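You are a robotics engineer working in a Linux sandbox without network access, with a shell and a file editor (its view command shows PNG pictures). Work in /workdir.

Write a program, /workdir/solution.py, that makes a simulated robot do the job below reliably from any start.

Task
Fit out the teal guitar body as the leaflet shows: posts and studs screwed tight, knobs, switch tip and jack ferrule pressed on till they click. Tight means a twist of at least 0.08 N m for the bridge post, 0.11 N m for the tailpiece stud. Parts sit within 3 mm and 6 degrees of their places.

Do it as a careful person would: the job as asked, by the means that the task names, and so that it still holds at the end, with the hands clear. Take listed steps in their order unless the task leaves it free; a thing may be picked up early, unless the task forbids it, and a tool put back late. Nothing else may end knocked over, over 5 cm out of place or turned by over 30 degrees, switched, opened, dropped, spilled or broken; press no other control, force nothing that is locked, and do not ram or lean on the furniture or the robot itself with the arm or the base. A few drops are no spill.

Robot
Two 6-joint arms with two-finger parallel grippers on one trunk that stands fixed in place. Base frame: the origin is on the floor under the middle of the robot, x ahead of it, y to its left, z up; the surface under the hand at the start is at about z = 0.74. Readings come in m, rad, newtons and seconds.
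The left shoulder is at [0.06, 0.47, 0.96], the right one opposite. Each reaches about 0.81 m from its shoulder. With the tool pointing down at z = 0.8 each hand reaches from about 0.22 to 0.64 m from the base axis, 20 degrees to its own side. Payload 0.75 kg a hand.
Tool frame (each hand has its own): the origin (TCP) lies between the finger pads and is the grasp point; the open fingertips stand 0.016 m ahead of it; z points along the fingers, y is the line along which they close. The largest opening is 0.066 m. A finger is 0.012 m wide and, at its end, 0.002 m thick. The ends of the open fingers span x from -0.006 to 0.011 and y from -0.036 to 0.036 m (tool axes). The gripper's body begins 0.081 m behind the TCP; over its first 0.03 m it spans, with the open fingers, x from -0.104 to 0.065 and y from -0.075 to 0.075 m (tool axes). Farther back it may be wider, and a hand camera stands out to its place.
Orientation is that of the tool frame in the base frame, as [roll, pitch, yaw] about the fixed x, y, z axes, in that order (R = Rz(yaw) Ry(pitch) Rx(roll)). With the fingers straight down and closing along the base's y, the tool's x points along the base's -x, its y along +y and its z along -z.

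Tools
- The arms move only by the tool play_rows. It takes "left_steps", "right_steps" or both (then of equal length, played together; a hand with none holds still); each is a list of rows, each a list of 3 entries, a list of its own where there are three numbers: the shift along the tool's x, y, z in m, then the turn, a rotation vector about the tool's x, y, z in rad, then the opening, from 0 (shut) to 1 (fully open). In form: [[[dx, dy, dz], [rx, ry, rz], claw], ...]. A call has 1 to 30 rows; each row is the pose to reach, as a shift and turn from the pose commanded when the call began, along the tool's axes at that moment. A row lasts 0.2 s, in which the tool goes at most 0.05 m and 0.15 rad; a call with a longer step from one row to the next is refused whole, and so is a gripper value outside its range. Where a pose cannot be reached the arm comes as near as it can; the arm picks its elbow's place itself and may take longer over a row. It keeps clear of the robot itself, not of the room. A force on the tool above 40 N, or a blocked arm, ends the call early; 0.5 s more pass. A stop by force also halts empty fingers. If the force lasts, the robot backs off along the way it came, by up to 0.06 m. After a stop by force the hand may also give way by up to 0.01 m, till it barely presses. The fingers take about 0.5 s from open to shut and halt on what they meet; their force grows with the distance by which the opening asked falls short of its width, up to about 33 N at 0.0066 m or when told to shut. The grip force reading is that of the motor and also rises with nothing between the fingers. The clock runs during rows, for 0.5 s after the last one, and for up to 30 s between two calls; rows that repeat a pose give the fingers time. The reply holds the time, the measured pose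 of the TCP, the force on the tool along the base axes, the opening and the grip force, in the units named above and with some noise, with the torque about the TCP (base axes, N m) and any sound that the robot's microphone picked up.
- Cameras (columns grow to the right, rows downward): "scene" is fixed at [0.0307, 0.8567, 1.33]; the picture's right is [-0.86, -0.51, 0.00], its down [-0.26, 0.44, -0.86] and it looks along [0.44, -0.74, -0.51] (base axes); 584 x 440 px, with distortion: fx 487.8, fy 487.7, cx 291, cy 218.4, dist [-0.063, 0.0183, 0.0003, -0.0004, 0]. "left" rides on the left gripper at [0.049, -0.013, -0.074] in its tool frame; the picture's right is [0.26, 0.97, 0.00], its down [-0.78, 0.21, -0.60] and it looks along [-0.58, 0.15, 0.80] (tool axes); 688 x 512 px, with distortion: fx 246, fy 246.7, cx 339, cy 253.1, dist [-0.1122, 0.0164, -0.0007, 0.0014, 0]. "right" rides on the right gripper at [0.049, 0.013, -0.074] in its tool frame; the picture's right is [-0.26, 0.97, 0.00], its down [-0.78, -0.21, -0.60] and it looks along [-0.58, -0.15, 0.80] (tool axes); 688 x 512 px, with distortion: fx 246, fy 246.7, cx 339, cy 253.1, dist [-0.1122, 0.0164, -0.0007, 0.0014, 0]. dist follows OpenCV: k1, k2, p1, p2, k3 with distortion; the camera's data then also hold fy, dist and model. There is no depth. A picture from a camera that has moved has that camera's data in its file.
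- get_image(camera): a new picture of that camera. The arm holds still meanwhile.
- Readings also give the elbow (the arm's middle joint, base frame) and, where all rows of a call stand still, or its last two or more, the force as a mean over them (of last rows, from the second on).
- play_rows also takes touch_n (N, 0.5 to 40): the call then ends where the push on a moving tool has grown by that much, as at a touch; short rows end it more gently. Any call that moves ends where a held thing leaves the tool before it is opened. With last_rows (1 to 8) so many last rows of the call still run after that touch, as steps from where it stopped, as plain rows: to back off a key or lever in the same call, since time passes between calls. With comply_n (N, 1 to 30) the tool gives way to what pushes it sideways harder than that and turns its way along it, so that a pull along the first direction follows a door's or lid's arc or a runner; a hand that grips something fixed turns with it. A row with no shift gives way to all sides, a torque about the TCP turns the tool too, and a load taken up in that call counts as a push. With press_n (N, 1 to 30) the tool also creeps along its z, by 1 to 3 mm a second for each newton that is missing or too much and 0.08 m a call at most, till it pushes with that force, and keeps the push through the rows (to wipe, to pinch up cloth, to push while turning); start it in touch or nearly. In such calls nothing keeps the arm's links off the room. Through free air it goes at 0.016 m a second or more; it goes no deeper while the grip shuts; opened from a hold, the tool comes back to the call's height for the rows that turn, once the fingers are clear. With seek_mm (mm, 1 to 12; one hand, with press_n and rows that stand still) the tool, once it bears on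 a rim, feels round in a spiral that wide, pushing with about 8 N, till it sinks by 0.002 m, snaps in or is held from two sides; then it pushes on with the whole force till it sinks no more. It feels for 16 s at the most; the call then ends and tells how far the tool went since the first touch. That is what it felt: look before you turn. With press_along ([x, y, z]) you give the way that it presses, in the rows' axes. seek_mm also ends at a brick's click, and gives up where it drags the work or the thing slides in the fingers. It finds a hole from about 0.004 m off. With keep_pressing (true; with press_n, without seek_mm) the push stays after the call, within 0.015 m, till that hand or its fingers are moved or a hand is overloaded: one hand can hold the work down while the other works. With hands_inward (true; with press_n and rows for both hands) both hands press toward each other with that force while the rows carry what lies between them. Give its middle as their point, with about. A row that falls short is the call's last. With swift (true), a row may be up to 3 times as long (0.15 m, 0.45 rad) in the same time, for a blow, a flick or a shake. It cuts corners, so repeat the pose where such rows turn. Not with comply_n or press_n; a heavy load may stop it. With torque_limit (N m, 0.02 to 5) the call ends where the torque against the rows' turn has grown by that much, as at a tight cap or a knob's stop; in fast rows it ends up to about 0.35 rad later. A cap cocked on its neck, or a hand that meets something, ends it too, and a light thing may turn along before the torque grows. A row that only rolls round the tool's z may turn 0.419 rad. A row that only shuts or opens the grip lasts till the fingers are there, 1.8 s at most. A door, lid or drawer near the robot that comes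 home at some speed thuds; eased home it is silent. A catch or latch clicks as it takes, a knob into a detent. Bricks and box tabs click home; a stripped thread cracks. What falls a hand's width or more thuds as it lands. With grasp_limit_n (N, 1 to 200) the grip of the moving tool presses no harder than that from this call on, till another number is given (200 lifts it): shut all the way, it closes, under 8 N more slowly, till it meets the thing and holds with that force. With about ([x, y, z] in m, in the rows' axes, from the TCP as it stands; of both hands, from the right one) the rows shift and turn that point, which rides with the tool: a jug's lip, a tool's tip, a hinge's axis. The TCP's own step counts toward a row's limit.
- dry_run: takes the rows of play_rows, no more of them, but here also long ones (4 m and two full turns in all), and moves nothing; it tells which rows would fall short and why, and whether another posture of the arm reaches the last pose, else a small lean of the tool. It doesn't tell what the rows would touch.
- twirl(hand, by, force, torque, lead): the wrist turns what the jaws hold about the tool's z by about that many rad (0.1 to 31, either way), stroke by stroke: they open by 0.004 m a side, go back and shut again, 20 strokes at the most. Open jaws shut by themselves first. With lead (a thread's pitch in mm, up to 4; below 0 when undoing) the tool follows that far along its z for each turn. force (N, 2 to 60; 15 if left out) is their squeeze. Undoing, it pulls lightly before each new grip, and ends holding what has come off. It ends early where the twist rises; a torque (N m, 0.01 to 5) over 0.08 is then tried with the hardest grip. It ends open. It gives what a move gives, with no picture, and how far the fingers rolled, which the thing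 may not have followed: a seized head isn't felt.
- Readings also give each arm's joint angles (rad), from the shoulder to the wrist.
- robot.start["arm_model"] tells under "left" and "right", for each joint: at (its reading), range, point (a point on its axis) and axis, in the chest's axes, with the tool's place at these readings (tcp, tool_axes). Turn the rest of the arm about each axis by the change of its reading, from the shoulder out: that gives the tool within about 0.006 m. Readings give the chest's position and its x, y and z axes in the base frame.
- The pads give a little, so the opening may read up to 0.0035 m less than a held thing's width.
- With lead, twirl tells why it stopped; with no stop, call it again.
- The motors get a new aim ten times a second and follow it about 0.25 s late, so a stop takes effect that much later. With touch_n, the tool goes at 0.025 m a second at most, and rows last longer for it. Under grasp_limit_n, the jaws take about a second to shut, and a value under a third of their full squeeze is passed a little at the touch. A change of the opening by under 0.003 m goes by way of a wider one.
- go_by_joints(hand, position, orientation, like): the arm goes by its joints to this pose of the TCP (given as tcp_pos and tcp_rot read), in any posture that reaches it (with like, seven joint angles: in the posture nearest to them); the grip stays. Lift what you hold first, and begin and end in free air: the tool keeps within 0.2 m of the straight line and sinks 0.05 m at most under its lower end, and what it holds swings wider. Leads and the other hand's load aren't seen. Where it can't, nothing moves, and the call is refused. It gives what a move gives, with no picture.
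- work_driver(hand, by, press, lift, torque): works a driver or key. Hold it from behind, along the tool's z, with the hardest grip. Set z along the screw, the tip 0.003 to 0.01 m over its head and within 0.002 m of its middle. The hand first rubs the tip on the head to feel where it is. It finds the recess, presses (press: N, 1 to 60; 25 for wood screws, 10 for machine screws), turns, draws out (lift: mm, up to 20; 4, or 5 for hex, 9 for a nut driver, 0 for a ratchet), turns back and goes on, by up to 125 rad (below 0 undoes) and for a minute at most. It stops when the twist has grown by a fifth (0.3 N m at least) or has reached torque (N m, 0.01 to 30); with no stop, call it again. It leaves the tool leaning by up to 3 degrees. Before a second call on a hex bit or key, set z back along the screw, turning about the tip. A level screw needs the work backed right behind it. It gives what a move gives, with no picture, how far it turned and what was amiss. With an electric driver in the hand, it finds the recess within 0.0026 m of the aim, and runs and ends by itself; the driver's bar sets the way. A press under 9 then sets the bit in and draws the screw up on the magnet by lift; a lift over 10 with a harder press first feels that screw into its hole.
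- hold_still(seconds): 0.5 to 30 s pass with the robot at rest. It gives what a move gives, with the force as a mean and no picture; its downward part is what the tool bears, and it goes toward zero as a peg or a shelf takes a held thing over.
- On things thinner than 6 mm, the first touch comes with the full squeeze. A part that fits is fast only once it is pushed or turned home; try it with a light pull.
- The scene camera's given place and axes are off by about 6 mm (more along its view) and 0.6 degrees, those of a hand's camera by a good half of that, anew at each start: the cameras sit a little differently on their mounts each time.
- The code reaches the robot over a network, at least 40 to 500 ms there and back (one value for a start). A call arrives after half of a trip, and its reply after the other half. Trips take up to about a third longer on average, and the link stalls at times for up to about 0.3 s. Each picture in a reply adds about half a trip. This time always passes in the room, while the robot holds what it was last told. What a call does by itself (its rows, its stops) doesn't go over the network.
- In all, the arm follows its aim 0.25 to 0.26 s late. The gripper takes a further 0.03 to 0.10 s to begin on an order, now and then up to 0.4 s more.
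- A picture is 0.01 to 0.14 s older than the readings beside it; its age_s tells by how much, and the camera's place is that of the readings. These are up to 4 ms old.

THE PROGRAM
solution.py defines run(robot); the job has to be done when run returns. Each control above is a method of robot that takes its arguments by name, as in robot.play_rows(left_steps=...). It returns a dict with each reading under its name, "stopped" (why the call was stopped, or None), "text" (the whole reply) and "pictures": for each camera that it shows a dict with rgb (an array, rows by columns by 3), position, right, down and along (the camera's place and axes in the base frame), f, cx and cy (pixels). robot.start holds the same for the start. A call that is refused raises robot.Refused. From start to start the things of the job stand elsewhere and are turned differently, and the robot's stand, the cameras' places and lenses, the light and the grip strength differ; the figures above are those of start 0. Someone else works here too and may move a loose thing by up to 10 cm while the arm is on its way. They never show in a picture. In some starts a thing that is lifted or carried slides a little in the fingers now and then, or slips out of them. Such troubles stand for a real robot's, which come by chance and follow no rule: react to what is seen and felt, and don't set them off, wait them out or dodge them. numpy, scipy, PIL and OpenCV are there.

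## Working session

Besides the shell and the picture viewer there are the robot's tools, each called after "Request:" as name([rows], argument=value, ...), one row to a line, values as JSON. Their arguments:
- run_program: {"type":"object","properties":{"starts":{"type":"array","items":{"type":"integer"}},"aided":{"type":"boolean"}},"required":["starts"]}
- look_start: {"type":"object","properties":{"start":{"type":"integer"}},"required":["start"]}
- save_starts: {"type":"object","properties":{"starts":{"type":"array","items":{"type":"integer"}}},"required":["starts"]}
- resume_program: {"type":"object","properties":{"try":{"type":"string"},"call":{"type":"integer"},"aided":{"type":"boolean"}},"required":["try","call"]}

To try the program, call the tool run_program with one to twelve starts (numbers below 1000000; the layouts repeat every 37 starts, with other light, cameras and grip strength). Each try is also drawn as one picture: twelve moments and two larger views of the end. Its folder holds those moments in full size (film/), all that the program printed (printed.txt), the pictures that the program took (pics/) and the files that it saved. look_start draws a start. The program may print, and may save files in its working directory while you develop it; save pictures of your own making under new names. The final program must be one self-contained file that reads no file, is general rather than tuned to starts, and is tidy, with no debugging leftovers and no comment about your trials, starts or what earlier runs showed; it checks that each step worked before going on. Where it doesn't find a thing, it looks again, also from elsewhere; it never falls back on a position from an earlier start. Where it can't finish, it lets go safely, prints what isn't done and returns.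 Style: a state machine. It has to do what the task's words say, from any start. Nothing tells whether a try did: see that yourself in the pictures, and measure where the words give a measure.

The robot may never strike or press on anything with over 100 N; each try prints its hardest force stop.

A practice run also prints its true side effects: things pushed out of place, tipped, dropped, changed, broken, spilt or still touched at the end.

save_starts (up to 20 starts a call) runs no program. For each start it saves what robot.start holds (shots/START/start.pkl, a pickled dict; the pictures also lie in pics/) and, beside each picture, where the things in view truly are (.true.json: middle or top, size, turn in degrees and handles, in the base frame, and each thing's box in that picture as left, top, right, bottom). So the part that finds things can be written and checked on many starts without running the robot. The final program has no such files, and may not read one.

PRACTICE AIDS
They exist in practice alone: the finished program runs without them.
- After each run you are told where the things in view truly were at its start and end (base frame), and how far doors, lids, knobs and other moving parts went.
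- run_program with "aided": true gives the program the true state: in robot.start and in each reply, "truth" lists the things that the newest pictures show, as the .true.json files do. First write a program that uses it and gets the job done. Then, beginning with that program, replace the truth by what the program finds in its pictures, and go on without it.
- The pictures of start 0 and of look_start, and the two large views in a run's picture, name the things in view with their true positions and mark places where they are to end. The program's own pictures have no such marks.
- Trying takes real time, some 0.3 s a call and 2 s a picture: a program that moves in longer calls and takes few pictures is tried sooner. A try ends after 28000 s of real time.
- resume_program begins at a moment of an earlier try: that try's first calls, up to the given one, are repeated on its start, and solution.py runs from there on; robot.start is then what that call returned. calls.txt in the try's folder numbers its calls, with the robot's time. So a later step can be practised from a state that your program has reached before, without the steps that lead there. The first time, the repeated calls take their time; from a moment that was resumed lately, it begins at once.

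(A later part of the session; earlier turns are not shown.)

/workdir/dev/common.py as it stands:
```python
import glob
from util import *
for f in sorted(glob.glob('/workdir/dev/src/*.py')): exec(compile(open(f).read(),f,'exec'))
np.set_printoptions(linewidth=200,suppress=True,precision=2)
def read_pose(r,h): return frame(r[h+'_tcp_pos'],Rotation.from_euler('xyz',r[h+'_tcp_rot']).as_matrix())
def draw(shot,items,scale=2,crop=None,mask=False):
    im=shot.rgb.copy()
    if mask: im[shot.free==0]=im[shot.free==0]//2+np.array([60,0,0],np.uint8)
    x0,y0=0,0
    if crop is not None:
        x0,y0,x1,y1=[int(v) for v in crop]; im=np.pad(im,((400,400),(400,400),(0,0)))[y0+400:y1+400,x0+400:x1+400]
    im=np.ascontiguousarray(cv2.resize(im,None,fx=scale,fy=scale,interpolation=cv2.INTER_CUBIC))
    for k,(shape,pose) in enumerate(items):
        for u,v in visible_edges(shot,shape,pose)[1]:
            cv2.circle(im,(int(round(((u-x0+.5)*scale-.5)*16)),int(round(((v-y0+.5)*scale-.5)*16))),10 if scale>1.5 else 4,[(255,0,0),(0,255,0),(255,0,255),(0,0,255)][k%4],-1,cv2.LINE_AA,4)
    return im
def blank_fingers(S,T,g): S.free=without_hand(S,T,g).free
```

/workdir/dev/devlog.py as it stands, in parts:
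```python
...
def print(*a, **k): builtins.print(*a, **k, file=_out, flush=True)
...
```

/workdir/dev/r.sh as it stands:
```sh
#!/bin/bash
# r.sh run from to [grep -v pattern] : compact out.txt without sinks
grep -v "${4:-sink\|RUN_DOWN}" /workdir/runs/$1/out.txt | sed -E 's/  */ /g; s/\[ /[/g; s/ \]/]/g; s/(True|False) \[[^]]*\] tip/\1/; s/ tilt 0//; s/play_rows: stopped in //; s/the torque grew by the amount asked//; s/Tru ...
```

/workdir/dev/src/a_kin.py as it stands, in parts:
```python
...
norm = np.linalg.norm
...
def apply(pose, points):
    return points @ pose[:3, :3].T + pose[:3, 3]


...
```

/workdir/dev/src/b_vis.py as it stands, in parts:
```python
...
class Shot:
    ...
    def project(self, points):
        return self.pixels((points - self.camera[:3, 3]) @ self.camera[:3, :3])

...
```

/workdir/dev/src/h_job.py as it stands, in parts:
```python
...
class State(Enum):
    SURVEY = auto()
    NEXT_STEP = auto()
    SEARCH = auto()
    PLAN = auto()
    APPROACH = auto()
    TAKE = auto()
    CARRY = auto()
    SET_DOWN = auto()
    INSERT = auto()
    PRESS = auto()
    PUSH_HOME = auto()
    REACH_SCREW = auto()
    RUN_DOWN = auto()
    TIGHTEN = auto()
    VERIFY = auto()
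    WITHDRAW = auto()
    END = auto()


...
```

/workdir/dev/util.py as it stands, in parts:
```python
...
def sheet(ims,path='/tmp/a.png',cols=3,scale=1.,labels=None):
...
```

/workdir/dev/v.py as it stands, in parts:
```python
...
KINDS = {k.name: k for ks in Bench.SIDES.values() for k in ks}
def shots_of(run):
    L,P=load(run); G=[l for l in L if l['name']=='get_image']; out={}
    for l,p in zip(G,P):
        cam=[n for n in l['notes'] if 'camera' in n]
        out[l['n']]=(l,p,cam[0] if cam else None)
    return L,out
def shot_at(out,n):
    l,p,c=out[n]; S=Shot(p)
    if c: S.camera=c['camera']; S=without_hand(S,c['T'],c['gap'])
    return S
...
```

View /workdir/runs/017_start4/film.png

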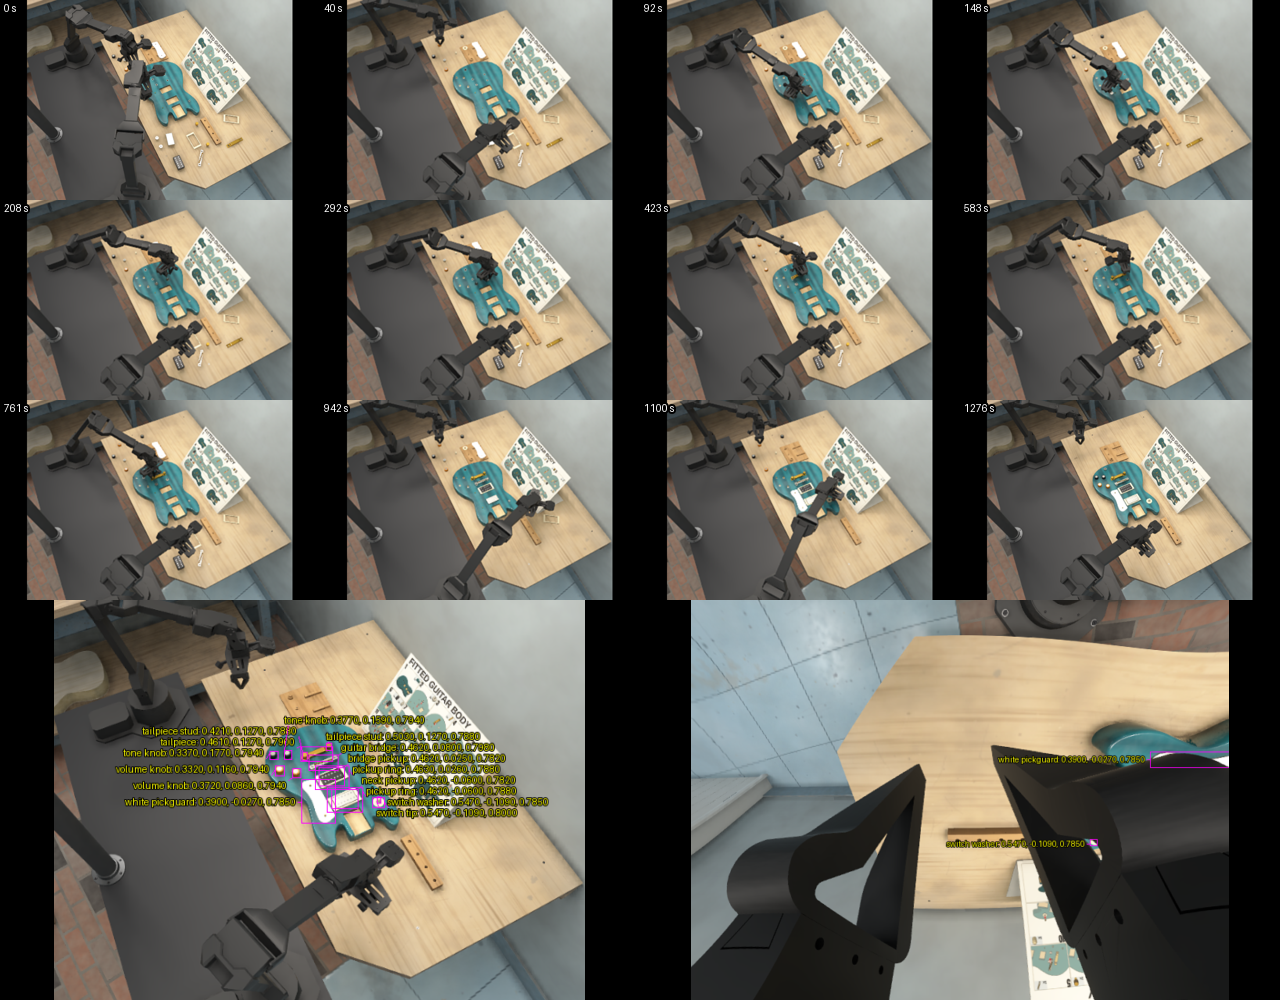

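```bash
cd /workdir/dev; ./r.sh 017_start1 1 900 'sink\|RUN_DOWN\|travel\|cal#\|settled\|roll' | sed -n '1,/STEP 0/p;/STEP 3/,$p' | head -150
```

```text
 SURVEY #0 t0
 see pickguard 0.757 0 1.01(569,376) 0.39(279,127) 0.38(269,535)
 see switch washer 0.756 0 1.09(493,431) 0.16(537,516) 0.13(634,323)
 see amber knob 0.74 0 1.04(538,522) 0.89(633,323) 0.50(396,461)
 see amber knob 0.74 180 0.89(538,521) 0.75(633,322) 0.36(401,320)
 see black knob 0.74 0 1.01(396,461) 0.93(402,320) 0.27(233,362)
 see jack ferrule 0.74 0 1.12(394,404) 0.29(236,360) 0.08(236,574)
 see switch tip 0.74 0 0.89(623,359) 0.47(783,259) 0.41(229,312)
 see switch tip 0.74 85 0.67(239,609) 0.62(737,302) 0.56(249,617)
 see rack 0.74 0 1.18(575,-309) 0.88(575,-265) 0.85(576,-353)
 see pickup ring 0.74 0 1.12(465,-234) 0.99(598,-486) 0.49(469,-193)
 see bridge 0.74 0 1.05(483,-302) 0.71(493,-303) -0.48(460,-396)
 see tailpiece 0.74 0 1.09(465,-396) 0.72(447,-398) 0.61(491,-393)
 see black pickup 0.74 0 0.97(349,-374) 0.76(357,-380) 0.75(341,-367)
 see silver pickup 0.74 0 1.04(299,-231) 0.61(284,-229) 0.36(233,-325)
 see bridge post 0.74 0 0.99(646,-360) 0.87(683,-245) -0.38(478,-348)
 see tailpiece stud 0.74 0 1.03(688,-428) 1.00(477,-348) -0.07(684,-48)
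 body [462.3 82.8 785. -89.5]
STEP 0 bridge post #34 t48
STEP 3 tailpiece stud #238 t414
 PLAN #238 t414
 plan right cost 4.3 gcost 0.0 lean 0 seats 1 [0. 0. 20.] places 11
 APPROACH #240 t418
 fit#242 0.85 [-0.7 -0.2 -0.2 -0.1 -0.2 -0.]
 TAKE #242 t421
 gap 15.3 31.0
 CARRY #248 t428
 dest 1 [379.4 0. 785.] lean 1 cost 0.1 + 4.2 stretch 0.577
 fit#250 0.84 [0.4 0.4 0.5 1.5 -1.7 -0.3]
 inspect  [0.3 -0.1 0. 0. -0. 0.]
 SET_DOWN #250 t432
 PLAN #256 t440
 plan left cost 0.2 gcost 0.0 lean 0 seats 1 [0. 0. 20.] places 11
 APPROACH #258 t443
 fit#260 0.75 [0.6 0.2 0.3 -0.1 -0.2 -0.]
 TAKE #260 t447
 gap 15.3 31.6
 CARRY #265 t453
 dest 0 [501.6 129.7 773.5] lean 1 cost 0.1 + 0.0 stretch 0.564
 fit#267 0.66 [0.8 -0. -0.2 0.2 -2.2 0.1]
 inspect  [-0.2 0.1 0.1 0. -0.1 -0.]
 INSERT #267 t457
 stir[4.6 1.9 1.1 1.] [-1.1 0.6 -1. 0.3] F [-8 6 -1]
 stir[-1. -4.3 1.1 2.5] [-0.4 -0.1 -3.4 0.2] F [1 -1 10]
 stir[-3.4 -4.3 1.1 2.5] [-0.4 -0.1 -3.4 0.1] F [6 -6 10]
 VERIFY #275 t469
 fit#277 0.64 [-0.5 0.5 0.2 0.1 -0.3 -0.]
 fit#277 0.71 [-0.2 0.6 1.9 1. -2.4 -0.8]
STEP 4 tailpiece stud #277 t470
 PLAN #277 t470
 plan right cost 5.1 gcost 0.0 lean 32 seats 1 [1.6 0. 22.6] places 11
 APPROACH #279 t474
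 fit#281 0.75 [-1.3 0.2 0.4 -0. 0.1 0.]
 TAKE #281 t478
 gap 15.4 31.1
 CARRY #285 t483
 dest 0 [419.4 129. 773.5] lean 32 cost 3.0 + 0.0 stretch 0.593
 fit#287 0.83 [-0.6 -0.6 0.3 -0.8 0.5 0.2]
 inspect  [0.3 -0.4 -0. 0. 0.1 -0.8]
 INSERT #287 t489
 stir[4.6 1.9 1.1 1.] [0.8 0.6 -0.6 -0.2] F [1 5 3]
 stir[-0.6 -4.3 1.1 2.5] [0.7 0. -3.8 -0.4] F [-9 -15 6]
 VERIFY #294 t499
 fit#296 0.83 [0.4 0.3 0.8 0.5 -1.2 -0.]
 fit#296 0.88 [1.1 0.7 0.7 1.3 -2.4 -0.]
STEP 3 tailpiece stud #296 t500
 REACH_SCREW #296 t500
 !#332 row 10 (left hand): the held thing left the tool;M
 VERIFY #335 t598
 fit#337 0.23 [-0. 0.7 1.1 -0.3 0. 0.]
 fit#337 0.86 [2.6 3.3 1.1 2.3 0.7 8.9]
 fit#340 0.21 [-0.3 0.4 0.2 -1.8 -0.1 -0.9]
 fit#340 0.79 [2.8 3.2 0.7 1.7 -0. 8.8]
 fit#343 0.25 [-0.6 0.6 1.3 -0.4 -0. -0.]
 fit#343 0.80 [2.9 2.9 0.5 1.2 0. -0.9]
 PLAN #343 t609
 plan left cost 0.2 gcost 0.0 lean 0 seats 1 [0. 0. 20.] places 11
 APPROACH #343 t609
 fit#345 0.58 [0. -0.3 -0.1 0.1 -0.5 -4.6]
 TAKE #345 t613
 gap 15.5 31.0
 CARRY #352 t622
 dest 0 [501.7 130.1 773.5] lean 0 cost 0.2 + 0.0 stretch 0.562
 fit#354 0.69 [2.2 -0.4 -0.3 -0.2 -4.8 -0.2]
 inspect  [-1.5 -0.1 0.2 0.2 -4.8 0.1]
 dest 0 [501.7 130.1 773.5] lean 5 cost 0.3 + 0.0 stretch 0.577
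 fit#356 0.62 [3.1 0.6 -3.1 -0.2 -3.5 -3.9]
 inspect  [-2. 0.1 2.8 -0.1 -3.6 3.7]
 dest 0 [501.7 130.1 773.5] lean 8 cost 0.3 + 0.0 stretch 0.566
 fit#358 0.68 [0.7 0.9 -8.4 -1.2 -1.5 2.7]
 inspect  [0.4 1.3 8.5 -1.5 -0.6 -3.1]
 INSERT #358 t633
 stir[4.6 1.9 1.1 1.] [0.8 1.7 -12.6 0.3] F [8 -7 -3]
 VERIFY #364 t641
 fit#366 0.36 [0.2 1.4 -0.3 -0. 0.3 0.]
 fit#366 0.73 [-0. -5.3 -8.4 -15.3 -0.4 -7.6]
 fit#369 0.26 [0.3 1.6 0.5 -0.3 0.3 0.]
 fit#369 0.76 [0.4 2.5 -6.9 -1.5 -0.1 -7.5]
 fit#372 0.33 [0.6 0.1 -2.8 -2.7 -0.4 -0.9]
 fit#372 0.75 [0.4 3. -6.9 -0.6 0.1 -7.7]
 PLAN #372 t649
 plan left cost 0.2 gcost 0.0 lean 4 seats 1 [-0.2 0. 20.3] places 11
 APPROACH #372 t649
 fit#374 0.56 [0.2 0.1 -1. 0. 0.2 -2.6]
 TAKE #374 t654
 gap 15.5 30.7
 CARRY #378 t660
 dest 0 [502.1 133.3 773.5] lean 4 cost 0.2 + 0.0 stretch 0.572
 fit#380 0.61 [1.5 -0.3 -2.3 -0.7 -1.1 -0.4]
 inspect  [1.3 0.3 0. 0. -0. 0.]
 dest 0 [502.1 133.3 773.5] lean 4 cost 0.2 + 0.0 stretch 0.573
 fit#382 0.62 [2. 0.1 -2.8 0.5 -2.5 -0.3]
 inspect  [-1.9 -0.2 2.6 -0.5 -2.6 0.1]
 dest 0 [502.1 133.3 773.5] lean 7 cost 0.2 + 0.0 stretch 0.573
 fit#384 0.66 [1.5 0.8 -3. 0.8 -3. -0.2]
 inspect  [-1.2 0.1 2.8 0. -3.2 0.3]
 INSERT #384 t668
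 stir[4.6 1.9 1.1 1.] [0.8 0.9 -10.4 -0.3] F [6 -3 -4]
 VERIFY #390 t676
 fit#392 0.63 [-0.8 0.5 -4.5 0.7 0.4 -0.5]
 fit#392 0.77 [-0.3 0.2 -7.8 -0.9 0.5 10.2]
STEP 3 tailpiece stud #392 t677
 REACH_SCREW #392 t677
 VERIFY #408 t708
 fit#410 0.79 [-0. 0.3 -5. 1.2 1.2 -0.5]
 fit#410 0.88 [-0.6 0.7 -6.8 1. 1.5 0.]
 REACH_SCREW #410 t709
 VERIFY #420 t727
 fit#422 0.75 [0.1 0.1 -4.7 1.4 1. -0.5]
 fit#422 0.84 [-0.7 1.1 -6.6 2.1 1.5 0.]
 REACH_SCREW #422 t728
 VERIFY #431 t746
 fit#433 0.79 [0.1 0.2 -4.9 1.3 1.2 -0.5]
 fit#433 0.85 [-0.3 0.9 -6.4 1.9 1.4 0.]
 REACH_SCREW #433 t747
 VERIFY #445 t770
 fit#447 0.76 [0. 0.1 -4.6 1.1 1.2 -0.5]
 fit#447 0.87 [-0.7 0.8 -6.7 1.2 1.6 0.]
 REACH_SCREW #447 t771
 VERIFY #462 t796
 fit#464 0.75 [-0. -0.1 -4.2 1.4 1.4 -0.5]
 fit#464 0.82 [-0.8 1. -5.5 2.9 2.1 0.]
The tailpiece stud is in its place but could not be made fast.
 WITHDRAW #464 t798
Not done: the tailpiece stud.
Not done: the tailpiece stud.
Not done: the bridge.
Not done: the black pickup.
Not done: the silver pickup.
Not done: the pickup ring.
```

```bash
cd /workdir/dev && ./r.sh 017_start1 1 900 'RUN_DOWN' | sed -n '/CARRY #285/,/PLAN #343/p'; grep "cal#" ../runs/017_start1/out.txt | tr -s ' ' | tr '\n' ' '; python3 v.py 017_start1 277,287,296,298,337,340 0.7 3
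```

```text
 CARRY #285 t483
 dest 0 [419.4 129. 773.5] lean 32 cost 3.0 + 0.0 stretch 0.593
 travel#286 [2.8 -1.3 -1.7] gap 15.3
 cal#287 [0. -0.1 0.1]
 fit#287 0.83 [-0.6 -0.6 0.3 -0.8 0.5 0.2]
 inspect  [0.3 -0.4 -0. 0. 0.1 -0.8]
 INSERT #287 t489
 sink[9.6] [-3.5 -0.1 7.2 0.4] F [-2 -4 1]
 sink[6.6] [-1. -0.7 5.1 0.1] F [-6 -10 3]
 stir[4.6 1.9 1.1 1.] [0.8 0.6 -0.6 -0.2] F [1 5 3]
 stir[-0.6 -4.3 1.1 2.5] [0.7 0. -3.8 -0.4] F [-9 -15 6]
 VERIFY #294 t499
 cal#296 [-0.4 -0.5 0.1]
 fit#296 0.83 [0.4 0.3 0.8 0.5 -1.2 -0.]
 fit#296 0.88 [1.1 0.7 0.7 1.3 -2.4 -0.]
STEP 3 tailpiece stud #296 t500
 REACH_SCREW #296 t500
 travel#299 [-0.8 0.4 -2.9] gap 25.3
 cal#300 [0.3 0.5 -0.]
 sink[5.] [1.4 -0.4 7. 0.2] F [2 -1 4]
 sink[0.] [0.8 -0.8 0.3 -0.3] F [-2 2 1]
 sink[-3.3] [-0.3 -0.2 -3. -0.] F [2 -2 3]
 settled#303 
 sink[-4. -3.] [-1.2 0.3 -3.1 -0.] F [-2 2 2]
 roll#305 5.40  [-0.4 0.2 -0.] lvl -4.0 gap 15.7 lag 8.9 T 0.02 Fz 0 yaw -22 foot 779
 roll#306 -5.39  [-0.5 0.2 1.9] lvl -5.1 gap 24.6 lag -6.9 T 0.05 Fz 0 yaw -22 foot 779
 sink[-4.4] [0.4 -0.4 -3.4 0.2] F [3 -1 2]
 sink[-4.4] [-0.8 0.4 -5.6 0.2] F [3 -2 2]
 settled#308 
 sink[-5.1 -3.] [-0.8 0.4 -5.8 -0.] F [-1 0 0]
 roll#310 5.40  [-0.4 0.3 -1.3] lvl -5.1 gap 15.7 lag 3.9 T 0.01 Fz 0 yaw 31 foot 778
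 roll#311 -5.40  [-0.1 -0.1 -0.6] lvl -6.1 gap 24.6 lag -8.0 T 0.04 Fz 0 yaw 30 foot 778
 roll#312 5.40  [-1.7 1.2 -1.9] lvl -6.1 gap 16.0 lag 7.6 T 0.01 Fz 0 yaw 83 foot 777
 roll#313 -5.38  [-0.4 -0.2 1.] lvl -7.2 gap 24.9 lag -1.0 T -0.01 Fz 1 yaw 83 foot 777
 roll#314 5.40  [0.1 0.7 -0.2] lvl -7.2 gap 15.8 lag 4.5 T 0.00 Fz 1 yaw 134 foot 776
 roll#315 -5.39  [-1.6 1.3 0.] lvl -8.3 gap 24.8 lag -7.9 T -0.02 Fz -1 yaw 134 foot 776
 sink[-7.6] [-0.8 0.6 -9. -0.4] F [4 -2 2]
 sink[-7.6] [0.8 -0.6 -5.5 -0.] F [1 -2 2]
 sink[-7.6] [-2.1 1.6 -10.6 -0.] F [-9 8 1]
 sink[-7.6] [1.8 -2. -5.4 -0.] F [2 0 4]
 sink[-7.6] [0.1 -0.1 -8.4 -0.] F [-1 0 1]
 settled#322 
 sink[-8.3 -3.] [-0.3 0.2 -7.6 -0.] F [-2 0 0]
 roll#324 5.40  [0.2 0.8 -0.3] lvl -8.3 gap 15.5 lag 8.3 T 0.03 Fz 2 yaw -174 foot 775
 roll#325 -5.39  [0.5 0.1 1.9] lvl -9.4 gap 24.6 lag -9.0 T 0.00 Fz 1 yaw -174 foot 775
 sink[-8.7] [0.3 0.4 -9.5 0.2] F [0 0 1]
 settled#326 
 sink[-9.4 -3.] [0.5 0.1 -9.6 0.2] F [4 -4 0]
 roll#328 5.40  [-0.3 0.8 -1.7] lvl -9.4 gap 15.7 lag 8.1 T 0.00 Fz 1 yaw -116 foot 774
 roll#329 -5.39  [-0.4 -0.1 -0.9] lvl -10.4 gap 24.6 lag -5.0 T -0.01 Fz 0 yaw -116 foot 774
 roll#330 5.40  [-0.5 1.3 -1.8] lvl -10.4 gap 15.5 lag 9.5 T -0.01 Fz 2 yaw -62 foot 773
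 roll#331 -5.38  [-0.1 0.6 -0.9] lvl -11.5 gap 24.6 lag -3.1 T 0.00 Fz 0 yaw -62 foot 773
 !#332 row 10 (left hand): the held thing left the tool;M
 roll#333 5.40 False [-3.3 4.3 -0.5] lvl -11.5 gap 0.0 lag 0.5 T -0.03 Fz 5 yaw -95 foot 773
 roll#334 -2.81  [-8.4 -15.5 1.7] lvl -11.5 gap 25.1 lag -42.7 T -0.14 Fz -1 yaw -95 foot 773
 VERIFY #335 t598
 fit#337 0.23 [-0. 0.7 1.1 -0.3 0. 0.]
 fit#337 0.86 [2.6 3.3 1.1 2.3 0.7 8.9]
 fit#340 0.21 [-0.3 0.4 0.2 -1.8 -0.1 -0.9]
 fit#340 0.79 [2.8 3.2 0.7 1.7 -0. 8.8]
 fit#343 0.25 [-0.6 0.6 1.3 -0.4 -0. -0.]
 fit#343 0.80 [2.9 2.9 0.5 1.2 0. -0.9]
 PLAN #343 t609
 cal#5 [8.6 5.6 2.7]  cal#7 [-1.5 -3. -0.8]  cal#9 [-0.3 -0.2 -0.5]  cal#13 [ 1.5 -0. 1.1]  cal#22 [-6.5 3.2 3. ]  cal#24 [-0.4 -0.6 -0.4]  cal#26 [-0.1 0.1 0.1]  cal#30 [ 0.8 -0.2 0.7]  cal#32 [0.8 0.3 0.1]  cal#46 [-0.4 -0.3 0.1]  cal#48 [ 0.2 -0.1 -0.1]  cal#57 [0.3 0.2 0.1]  cal#67 [0.3 0.1 0. ]  cal#78 [ 0.5 0.6 -0. ]  cal#82 [ 0. 0.2 -0.3]  cal#119 [-0.3 0.4 -0.4]  cal#121 [ 0.1 -0. -0. ]  cal#155 [-0. -0.1 0.1]  cal#157 [-0. 0. -0.1]  cal#196 [ 0.3 -0. -0.1]  cal#206 [-0.3 -0.2 0.1]  cal#216 [-0.5 0.2 -0. ]  cal#222 [ 0.1 -0.5 -0.1]  cal#224 [-0.2 -0.4 -0.1]  cal#238 [-0.3 0. -0.1]  cal#250 [ 0.4 -0. 0. ]  cal#260 [0.1 0.1 0.1]  cal#267 [-0.3 -0. -0.1]  cal#277 [ 0.2 -0.4 0.1]  cal#287 [ 0. -0.1 0.1]  cal#296 [-0.4 -0.5 0.1]  cal#300 [ 0.3 0.5 -0. ]  cal#366 [-0.3 -3.4 -0. ]  cal#369 [-0.4 0.2 0.3]  cal#372 [-0.2 -0.5 -0.1]  cal#374 [-0.2 0. 0.1]  cal#392 [ 0.2 -0.4 0.1]  cal#394 [ 0. 0.1 -0.3]  cal#410 [ 0.1 -0.1 -0.1]  cal#412 [0.2 0.3 0.2]  cal#422 [ 0.2 -0.1 0.1]  cal#424 [-0.1 0.4 0.2]  cal#433 [-0.1 -0.1 -0.2]  cal#435 [0.1 0.1 0.1]  cal#447 [ 0.2 -0.3 -0. ]  cal#449 [-0.2 0.2 0. ]  cal#464 [ 0.2 0.1 -0.1] 
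```

View /tmp/a.png

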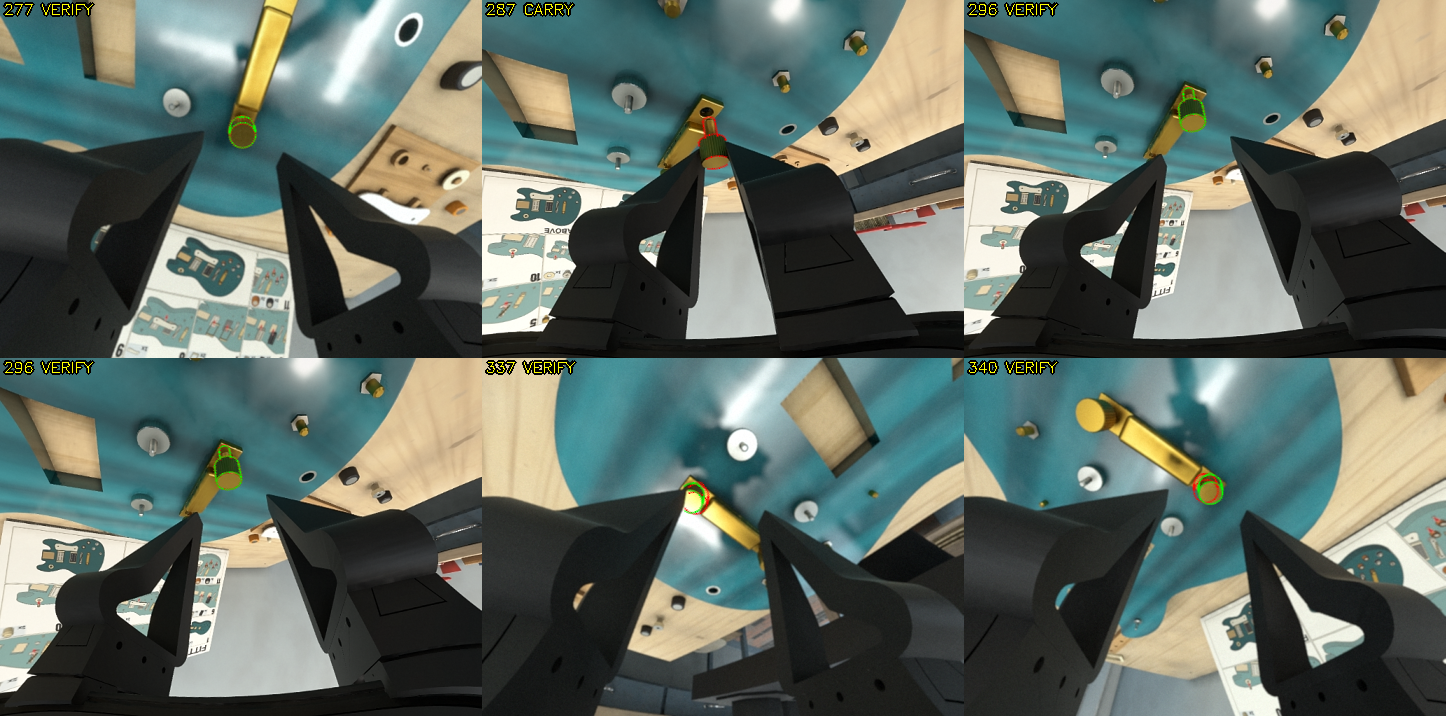

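```bash
cd /workdir/dev && cat > s.py <<'E'
# s.py run... : one line per step
import sys,re,glob
for run in sys.argv[1:]:
  for d in sorted(glob.glob('/workdir/runs/'+run+'*')):
    print('==',d.split('/')[-1]); line='survey'; st=''; ang=0; nstir=0
    def flush():
        global ang,nstir,line
        if nstir>3: line+='(stir%d)'%nstir
        nstir=0
    for l in open(d+'/out.txt'):
        w=l.split()
        if not w: continue
        if w[0]=='STEP': flush(); print(line); line='%s %s'%(w[1],w[-2]); ang=0; st=''
        elif l.startswith(' ') and not l.startswith('  ') and w[0].isupper():
            flush(); prev=st; st=w[0]
            c={'PLAN':'','APPROACH':'','TAKE':'','CARRY':'','SET_DOWN':' D','INSERT':' I','PRESS':'p','PUSH_HOME':' PUSH','REACH_SCREW':' R','RUN_DOWN':'','TIGHTEN':' T','VERIFY':' V','SEARCH':' SEARCH'+w[1],'SURVEY':'','WITHDRAW':' W'}.get(st,' '+st)
            if st=='TIGHTEN' and prev=='RUN_DOWN': line+=' %.1f'%ang
            line+=c
        elif w[0]=='plan': line+=' %s%s'%(w[1][0].upper(),w[7])+('(c%s)'%w[3] if float(w[3])>12 else '')
        elif w[0]=='dest': line+='>'
        elif w[0]=='inspect' and w[1]=='False': line+='?'
        elif w[0].startswith('stir'): nstir+=1
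        elif w[0].startswith('settled') and w[1]=='False': line+='~'
        elif w[0].startswith('roll#') and float(w[1])<0:
            ang-=float(w[1])
            if st=='TIGHTEN': line+='%.2f'%-float(w[1])
        elif w[0].startswith('fit#') and (st=='VERIFY' or st=='APPROACH' and float(w[1])<.5): line+=('%s,' if st=='VERIFY' else '(f%s)')%w[1][2:]
        elif w[0].startswith('cal#') and st!='SURVEY':
            v=[abs(float(x)) for x in re.findall(r'-?[\d.]+',l.split('[')[1])]
            if max(v)>1.6: line+='(cal%.1f)'%max(v)
        elif w[0]=='see' and st=='SURVEY' and 'tip' in l and ' 0 ' in l: line+=' tip '+' '.join(w[5:7])
        elif w[0]=='body': line+=' '+' '.join(w)
        elif w[0].startswith('!#'):
            if 'torque grew' in l: line+='!'
            elif 'snap' in l and 'stopped' not in l: line+='*'
            else: line+=' {'+l.strip()[1:110].replace('play_rows: ','').replace('stopped in row','row')+'}'
        elif not l.startswith(' ') and not l.startswith('Not done'): line+=' | '+l.strip()[:150]
    print(line)
E
python3 s.py 017
```

```text
== 017_start1
survey tip 0.89(623,359) 0.47(783,259) body [462.3 82.8 785. -89.5]
0 #34 R36>> I V74,78,
1 #57 R24> I(stir4) V83,84,
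0 #78 R! V81,83, R! 25.8 T!0.02 T!0.05 V82,83,
1 #155 R! 25.5 T!0.02 T!0.01 V75,79,
2 #196 R0> D L0>> I V62,62,
3 #238 R0> D L0> I V64,71,
4 #277 R32> I V83,88,
3 #296 R {#332 row 10 (left hand): the held thing left the tool;M} V23,86,21,79,25,80, L0>>> I V(cal3.4)36,73,26,76,33,75, L4>>> I V63,77,
3 #392 R V79,88, R V75,84, R V79,85, R V76,87, R V75,82, | The tailpiece stud is in its place but could not be made fast. W | calls 466 pics 69 sim 802 wall 664 cpu 55 left [3, 4, 5, 6, 7, 8, 9, 10, 11, 12, 13, 14, 15, 16, 17]
== 017_start3
survey tip 0.96(472,440) 0.63(753,236) body [464.6 35. 785. -89.2]
0 #34 R24>> D L12> I V73,75,
1 #76 R12> I V80,81,
0 #98 R! 26.1 T!0.32 T!0.34 V76,76,
1 #147 R~! 25.3 T!0.06 T!0.08 V87,87,
2 #193 R0> D L0>> I V66,66,
3 #237 R0> D L8>> I(stir5) V44,84,32,81,24,81, L20>> I(stir4)> I V78,80,
4 #317 R28> I V84,89,
3 #337 R! 39.0 T!0.31 T~!0.33 V84,86,
4 #412 R! 38.8 T!0.05 T!0.04 V93,94,
5 #451 R24> I V82,83,
6 #470 R12> I V70,71,
7 #491 R0> I V72,72,
8 #509 R24> I V72,71,
9 #527 R0> I V81,81,
10 #545 L16> I V78,78,
11 #568 L0(f17) SEARCH#570 L0> Ip* V84,86,
12 #604 L4(f19) SEARCH#606 L4> D R4~> I V91,91,
13 #655 L0(f20) SEARCH#659 L84(c43.2)(f23) SEARCH#671 L0(f49)>> D R4> I*(stir4)p V47,64,48,57,
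14 #722 L0(f23) SEARCH#725 L0> I*p V74,75,
15 #755 L0(f23) SEARCH#757 L0> I*p V77,78,
16 #784 L0(f24) SEARCH#786 L0> I*(stir4)p V79,80,
17 #818 L0(f23) SEARCH#820 L0> I*p V80,83, W | calls 852 pics 132 sim 1341 wall 1444 cpu 76 left []
== 017_start4
survey tip 0.99(413,396) 0.74(716,53) body [456.4 81.6 785. -89.5]
0 #34 R0> D L4> I V80,80,
1 #74 R20>> D L0~> D L0>> I V78,78,
0 #138 R! 25.4 T!0.16 T!0.13 V88,89,
1 #187 R! 25.1 T!0.28 T!0.42 V89,89,
2 #219 R8> D L0> I V68,66,
3 #254 R0> D L0> I V69,76,
4 #296 R0>>> D L4>> I V68,69,
3 #347 R! 38.0 T!0.26 T!0.32 V85,87,
4 #391 R! 39.0 T!0.03 T!0.02 V92,92,
5 #428 R0> D L0> I V68,71,
6 #465 R20> I V70,70,
7 #485 R4>> I V71,72,
8 #505 R20(f05) SEARCH#507 R20> I V85,85,
9 #535 R24> D R4> I V79,79,
10 #569 L4> I V79,79,
11 #590 L4> I(stir5)p* V86,88,
12 #611 L0> D R8~> I V91,91,
13 #650 L0> D R8> I*p V52,63,
14 #690 L8> I*(stir4)p V78,78,
15 #712 L0> I*p V77,78,
16 #730 L4> I*p V77,78,
17 #747 L4> I*p V80,80, W | calls 767 pics 108 sim 1276 wall 1359 cpu 69 left []
```

```bash
cd /workdir/dev && ./r.sh 017_start3 1 2000 'RUN_DOWN' | sed -n '1,/STEP 0/p' | grep -v "see \(rack\|pickup r\|bridge\|tailp\|black p\|silver\)"; grep "cal#" ../runs/017_start3/out.txt | tr -s ' ' | tr '\n' ' ' | cut -c1-900; echo; ./r.sh 017_start3 1 2000 'RUN_DOWN' | sed -n '/STEP 11/,$p' | grep "see\|fit#.*0\.[12][0-9] "; ./r.sh 017_start3 1 2000 'RUN_DOWN' | sed -n '/PLAN #25[0-9]/,/STEP 4/p' | grep -v "travel\|settled"
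```

```text
 SURVEY #0 t0
 cal#5 [12. 56.1 1.4]
 cal#7 [3. 3. -0.7]
 cal#9 [-0.3 0.1 -0.5]
 cal#13 [2.1 1.3 8.5]
 see pickguard 0.757 0 0.90(574,326) 0.40(289,72) 0.38(266,498)
 see switch washer 0.756 0 1.02(496,377) 0.28(501,270) 0.21(358,308)
 see amber knob 0.74 0 0.91(359,307) 0.71(313,241) 0.17(370,359)
 see amber knob 0.74 180 0.64(359,308) 0.60(315,241) 0.16(370,359)
 see black knob 0.74 0 1.00(370,359) 0.93(405,307) 0.25(234,424)
 see jack ferrule 0.74 0 1.06(413,266) 0.30(741,205) 0.24(753,200)
 see switch tip 0.74 0 0.96(472,440) 0.63(753,236) 0.48(738,257)
 cal#22 [8.2 20.7 -0.4]
 cal#24 [-0.2 -2. 0.7]
 cal#26 [-0.2 0. 0.4]
 cal#30 [0.4 0.1 1.1]
 cal#32 [-0.1 0.1 0.2]
 body [464.6 35. 785. -89.2]
STEP 0 bridge post #34 t45
 cal#5 [12. 56.1 1.4]  cal#7 [ 3. 3. -0.7]  cal#9 [-0.3 0.1 -0.5]  cal#13 [2.1 1.3 8.5]  cal#22 [ 8.2 20.7 -0.4]  cal#24 [-0.2 -2. 0.7]  cal#26 [-0.2 0. 0.4]  cal#30 [0.4 0.1 1.1]  cal#32 [-0.1 0.1 0.2]  cal#47 [-0.5 -0.8 -0.5]  cal#49 [-0.1 0.2 0.3]  cal#59 [-0. 0.5 -0.4]  cal#67 [-0.7 -0. -0.5]  cal#76 [-0.2 -0.4 0.1]  cal#89 [ 0.3 0.5 -0. ]  cal#98 [0.1 0.1 0.1]  cal#102 [ 0.1 0.5 -0. ]  cal#147 [ 0.1 -0.3 0.2]  cal#149 [0.4 0.2 0.3]  cal#193 [ 0. -0.1 0.1]  cal#203 [-0.2 -0.4 -0.4]  cal#213 [ 0.4 0.9 -0.5]  cal#220 [ 0.3 -0.5 0.3]  cal#222 [ 0.1 0.1 -0.1]  cal#237 [-0.2 -0.2 -0.1]  cal#247 [-0.2 0.4 0.2]  cal#257 [0.2 0.3 0.2]  cal#264 [-0.1 -0. -0.4]  cal#266 [-0.3 0.3 0.1]  cal#278 [-0.1 -0.2 -0. ]  cal#281 [-0.3 0.3 0.1]  cal#284 [ 0.4 0.2 -0.1]  cal#286 [-0.3 0.3 0.1]  cal#297 [-0. -0. -0.]  cal#299 [ 0.2 0.2 -0. ]  cal#308 [ 0. -0.1 0. ]  cal#317 [ 0.3 -0.6 -0.3]  cal#328 [0.5 0

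 fit#570 0.17 [1.2 -1.3 0.3 -0.1 -0. -2.]
 see jack ferrule 0.74 0 1.19(409,260) 0.68(367,347) 0.66(310,234)
 fit#606 0.19 [-1.3 2.5 -0.1 -0.4 0.5 -0.9]
 see switch washer 0.756 0 1.04(494,368) 0.39(659,291) 0.23(498,261)
 fit#659 0.20 [-0.3 -1.3 0.2 -0. 0.2 0.2]
 see switch tip 0.74 0 0.81(471,431) 0.81(357,297) 0.78(369,347)
 see switch tip 0.74 85 0.81(353,290) 0.80(367,342) 0.68(359,590)
 fit#671 0.23 [-0.5 0.3 -1.9 -5.1 -11.1 -3.2]
 see switch tip 0.74 0 1.14(471,431) 0.78(309,230) 0.45(466,424)
 fit#725 0.23 [-0.9 -3.6 1.1 -0. 0.2 0.2]
 see black knob 0.74 0 1.07(402,300) 0.56(310,233) 0.49(369,347)
 fit#757 0.23 [0. -3.9 0.4 -0. 0.2 0.2]
 see black knob 0.74 0 1.00(368,352) 0.54(310,234) 0.43(357,301)
 fit#786 0.24 [-1.1 -3.5 0.8 0. 0.2 0.2]
 see amber knob 0.74 0 0.99(310,234) -0.22(237,172) -0.41(202,96)
 fit#820 0.23 [0.9 -3.7 0.2 0.3 -0.1 0.7]
 see amber knob 0.74 0 1.09(356,301) -0.43(243,152)
 PLAN #253 t434
 plan left cost 0.4 gcost 0.0 lean 8 seats 1 [0.4 0. 20.7] places 11
 APPROACH #255 t438
 cal#257 [0.2 0.3 0.2]
 fit#257 0.78 [-0. -0.4 -0.3 -0.1 -0.1 0.]
 TAKE #257 t442
 sink[9.] [0.5 -1.9 12.2 -0.2] F [1 -1 3]
 sink[4.] [0.2 -0.6 5.3 -0.] F [2 -1 3]
 sink[0.2] [0.4 -0.6 1.2 -0.] F [1 -2 3]
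 sink[0.2] [0.3 -0.4 1. -0.] F [0 -2 3]
 gap 15.5 33.1
 CARRY #262 t447
 dest 0 [504. 84.7 773.4] lean 8 cost 0.1 + 0.0 stretch 0.564
 cal#264 [-0.1 -0. -0.4]
 fit#264 0.68 [0.3 -0.6 0.6 -2. -1.7 0.1]
 inspect  [-1.4 0.1 -0.5 0.2 -2.6 0.1]
 dest 0 [504. 84.7 773.4] lean 6 cost 0.3 + 0.0 stretch 0.579
 cal#266 [-0.3 0.3 0.1]
 fit#266 0.73 [0.1 0.1 0. 0.4 -0.2 -0.2]
 inspect  [0. 0. 0. -0.1 -0. 0.3]
 INSERT #266 t454
 sink[9.6] [1.2 0.4 9.8 -0.2] F [-4 3 2]
 sink[6.6] [1.6 -0.3 7.8 0.1] F [-4 4 2]
 stir[4.6 1.9 1.1 1.] [-2.1 0. -0.5 0.1] F [-9 8 0]
 stir[-0.5 -4.3 1.1 2.5] [0.8 -0.8 -1.2 0.1] F [6 -6 10]
 stir[-1.2 -4.3 1.1 2.5] [0.9 -0.7 -1.2 0.1] F [8 -6 10]
 stir[-1.2 -4.3 2. 3.5] [1.8 -0.3 -1.7 0.4] F [-6 5 6]
 stir[-1.7 -4.3 2.9 4.5] [3.7 0.6 -2.6 0.4] F [2 0 8]
 VERIFY #276 t470
 cal#278 [-0.1 -0.2 -0.]
 fit#278 0.44 [-0.1 -0.5 -1. 0.3 -0.4 0.]
 fit#278 0.84 [-1.7 0.8 3.5 0.4 16. -0.3]
 cal#281 [-0.3 0.3 0.1]
 fit#281 0.32 [0.2 -0.4 -1.6 0.4 -0.2 0.]
 fit#281 0.81 [-1.6 0.3 3. -0.7 16.6 2.1]
 cal#284 [0.4 0.2 -0.1]
 fit#284 0.24 [0.2 -0.4 -1.6 0.3 -0.2 0.]
 fit#284 0.81 [-1.7 0.6 3. 0.4 16.6 4.9]
 PLAN #284 t479
 plan left cost 1.1 gcost 0.0 lean 20 seats 1 [1. 0. 21.7] places 11
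 APPROACH #284 t479
 cal#286 [-0.3 0.3 0.1]
 fit#286 0.76 [-0.1 -0.1 0.2 0.5 -0. -0.1]
 TAKE #286 t483
 sink[9.] [0.8 -1.6 11.1 0.3] F [1 0 2]
 sink[4.] [-0.3 -0.1 3.5 -0.2] F [-2 2 3]
 sink[0.2] [0.6 -1.1 2.8 -0.3] F [2 -1 2]
 sink[0.2] [-0.9 0.3 -1.5 0.1] F [2 -3 2]
 sink[0.2] [-1.4 1.9 -2.4 0.1] F [-9 7 1]
 sink[0.2] [-0.6 0.2 0.2 0.1] F [-6 6 2]
 gap 15.3 33.2
 CARRY #295 t496
 dest 0 [504. 84.7 773.4] lean 20 cost 1.0 + 0.0 stretch 0.540
 cal#297 [-0. -0. -0.]
 fit#297 0.82 [-0.6 -0.1 -0.6 -0.6 3. 0.8]
 inspect  [1.1 -0. 0.4 0.3 3. -0.6]
 dest 0 [504. 84.7 773.4] lean 23 cost 1.1 + 0.0 stretch 0.551
 cal#299 [0.2 0.2 -0.]
 fit#299 0.84 [-0. -0. -0. -0.1 0.2 0.]
 inspect  [-0. -0. 0. 0. 0.1 -0.2]
 INSERT #299 t501
 sink[9.6] [0.9 -0.9 11.4 0.2] F [1 -1 2]
 sink[6.6] [0.4 -0.2 7.1 -0.] F [-1 2 2]
 stir[4.6 1.9 1.1 1.] [0.2 0.1 4.3 -0.1] F [-9 9 6]
 stir[2.4 1.9 1.9 2.] [1.3 -0.6 4.2 -0.2] F [0 0 7]
 stir[2.4 1.9 2.7 3.] [1.8 -0.5 4. -0.3] F [3 -3 8]
 stir[2.4 1.9 3.5 3.] [1.8 -1.6 3.8 0.] F [6 -6 8]
 CARRY #306 t517
 dest 0 [504. 84.7 773.4] lean 23 cost 1.1 + 0.0 stretch 0.551
 cal#308 [0. -0.1 0.]
 fit#308 0.80 [0.3 0.2 0.3 0.8 -1.4 -0.4]
 inspect  [-0.6 0.4 -0. -0.1 -0.1 1.6]
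 INSERT #308 t519
 sink[9.6] [1.2 -1.4 12. -0.1] F [0 0 1]
 sink[6.6] [0.6 -1.2 8.9 -0.1] F [2 -2 2]
 stir[4.6 1.9 1.1 1.] [-1.1 1. -1. 0.2] F [-5 6 3]
 stir[-1. -4.3 1.1 2.5] [-0.3 0.6 -4.4 0.1] F [-7 8 5]
 VERIFY #315 t529
 cal#317 [0.3 -0.6 -0.3]
 fit#317 0.78 [0.1 0.6 0.5 0.5 -0.7 -0.]
 fit#317 0.80 [0.4 1.1 0.5 1.7 -1.5 -0.]
STEP 4 tailpiece stud #317 t530
```

```bash
cd /workdir/dev && cat > crops.py <<'E'
# crops.py kind tags runs... : crops round fitted poses
import sys
from v import *
kind=sys.argv[1]; tags=sys.argv[2].split(','); ims=[];lab=[];pl=[]
for run in sys.argv[3:]:
    L,out=shots_of(run)
    for n,(l,p,c) in out.items():
        N=[x for x in l['notes'] if x.get('kind')==kind]
        if not N or l['tag'] not in tags: continue
        S=shot_at(out,n); x=N[0]; k=KINDS[kind]; m=apply(x['pose'],k.middle); u,v=S.project(m); h=int(246*(max(k.radius,k.height/2)*1.5+.003)/norm(m-S.camera[:3,3]))
        for items,o in (([(k.shape,x['pose'])],ims),([],pl)): o.append(cv2.resize(draw(S,items,170/(2*h),(u-h,v-h,u+h,v+h)),(170,170)))
        lab.append('%s#%d %.2f'%(run.split('start')[1],n,x['support']))
o=[];ll=[]
for i in range(0,len(ims),8):
    pad=[np.zeros_like(ims[0])]*(8-len(ims[i:i+8])); o+=ims[i:i+8]+pad+pl[i:i+8]+pad; ll+=lab[i:i+8]+['']*(8+len(pad))
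sheet(o[:48],cols=8,labels=ll)
E
python3 crops.py "switch tip" APPROACH,CARRY,VERIFY 017_start3 017_start4 014_start1
```

```text
(no output)
```

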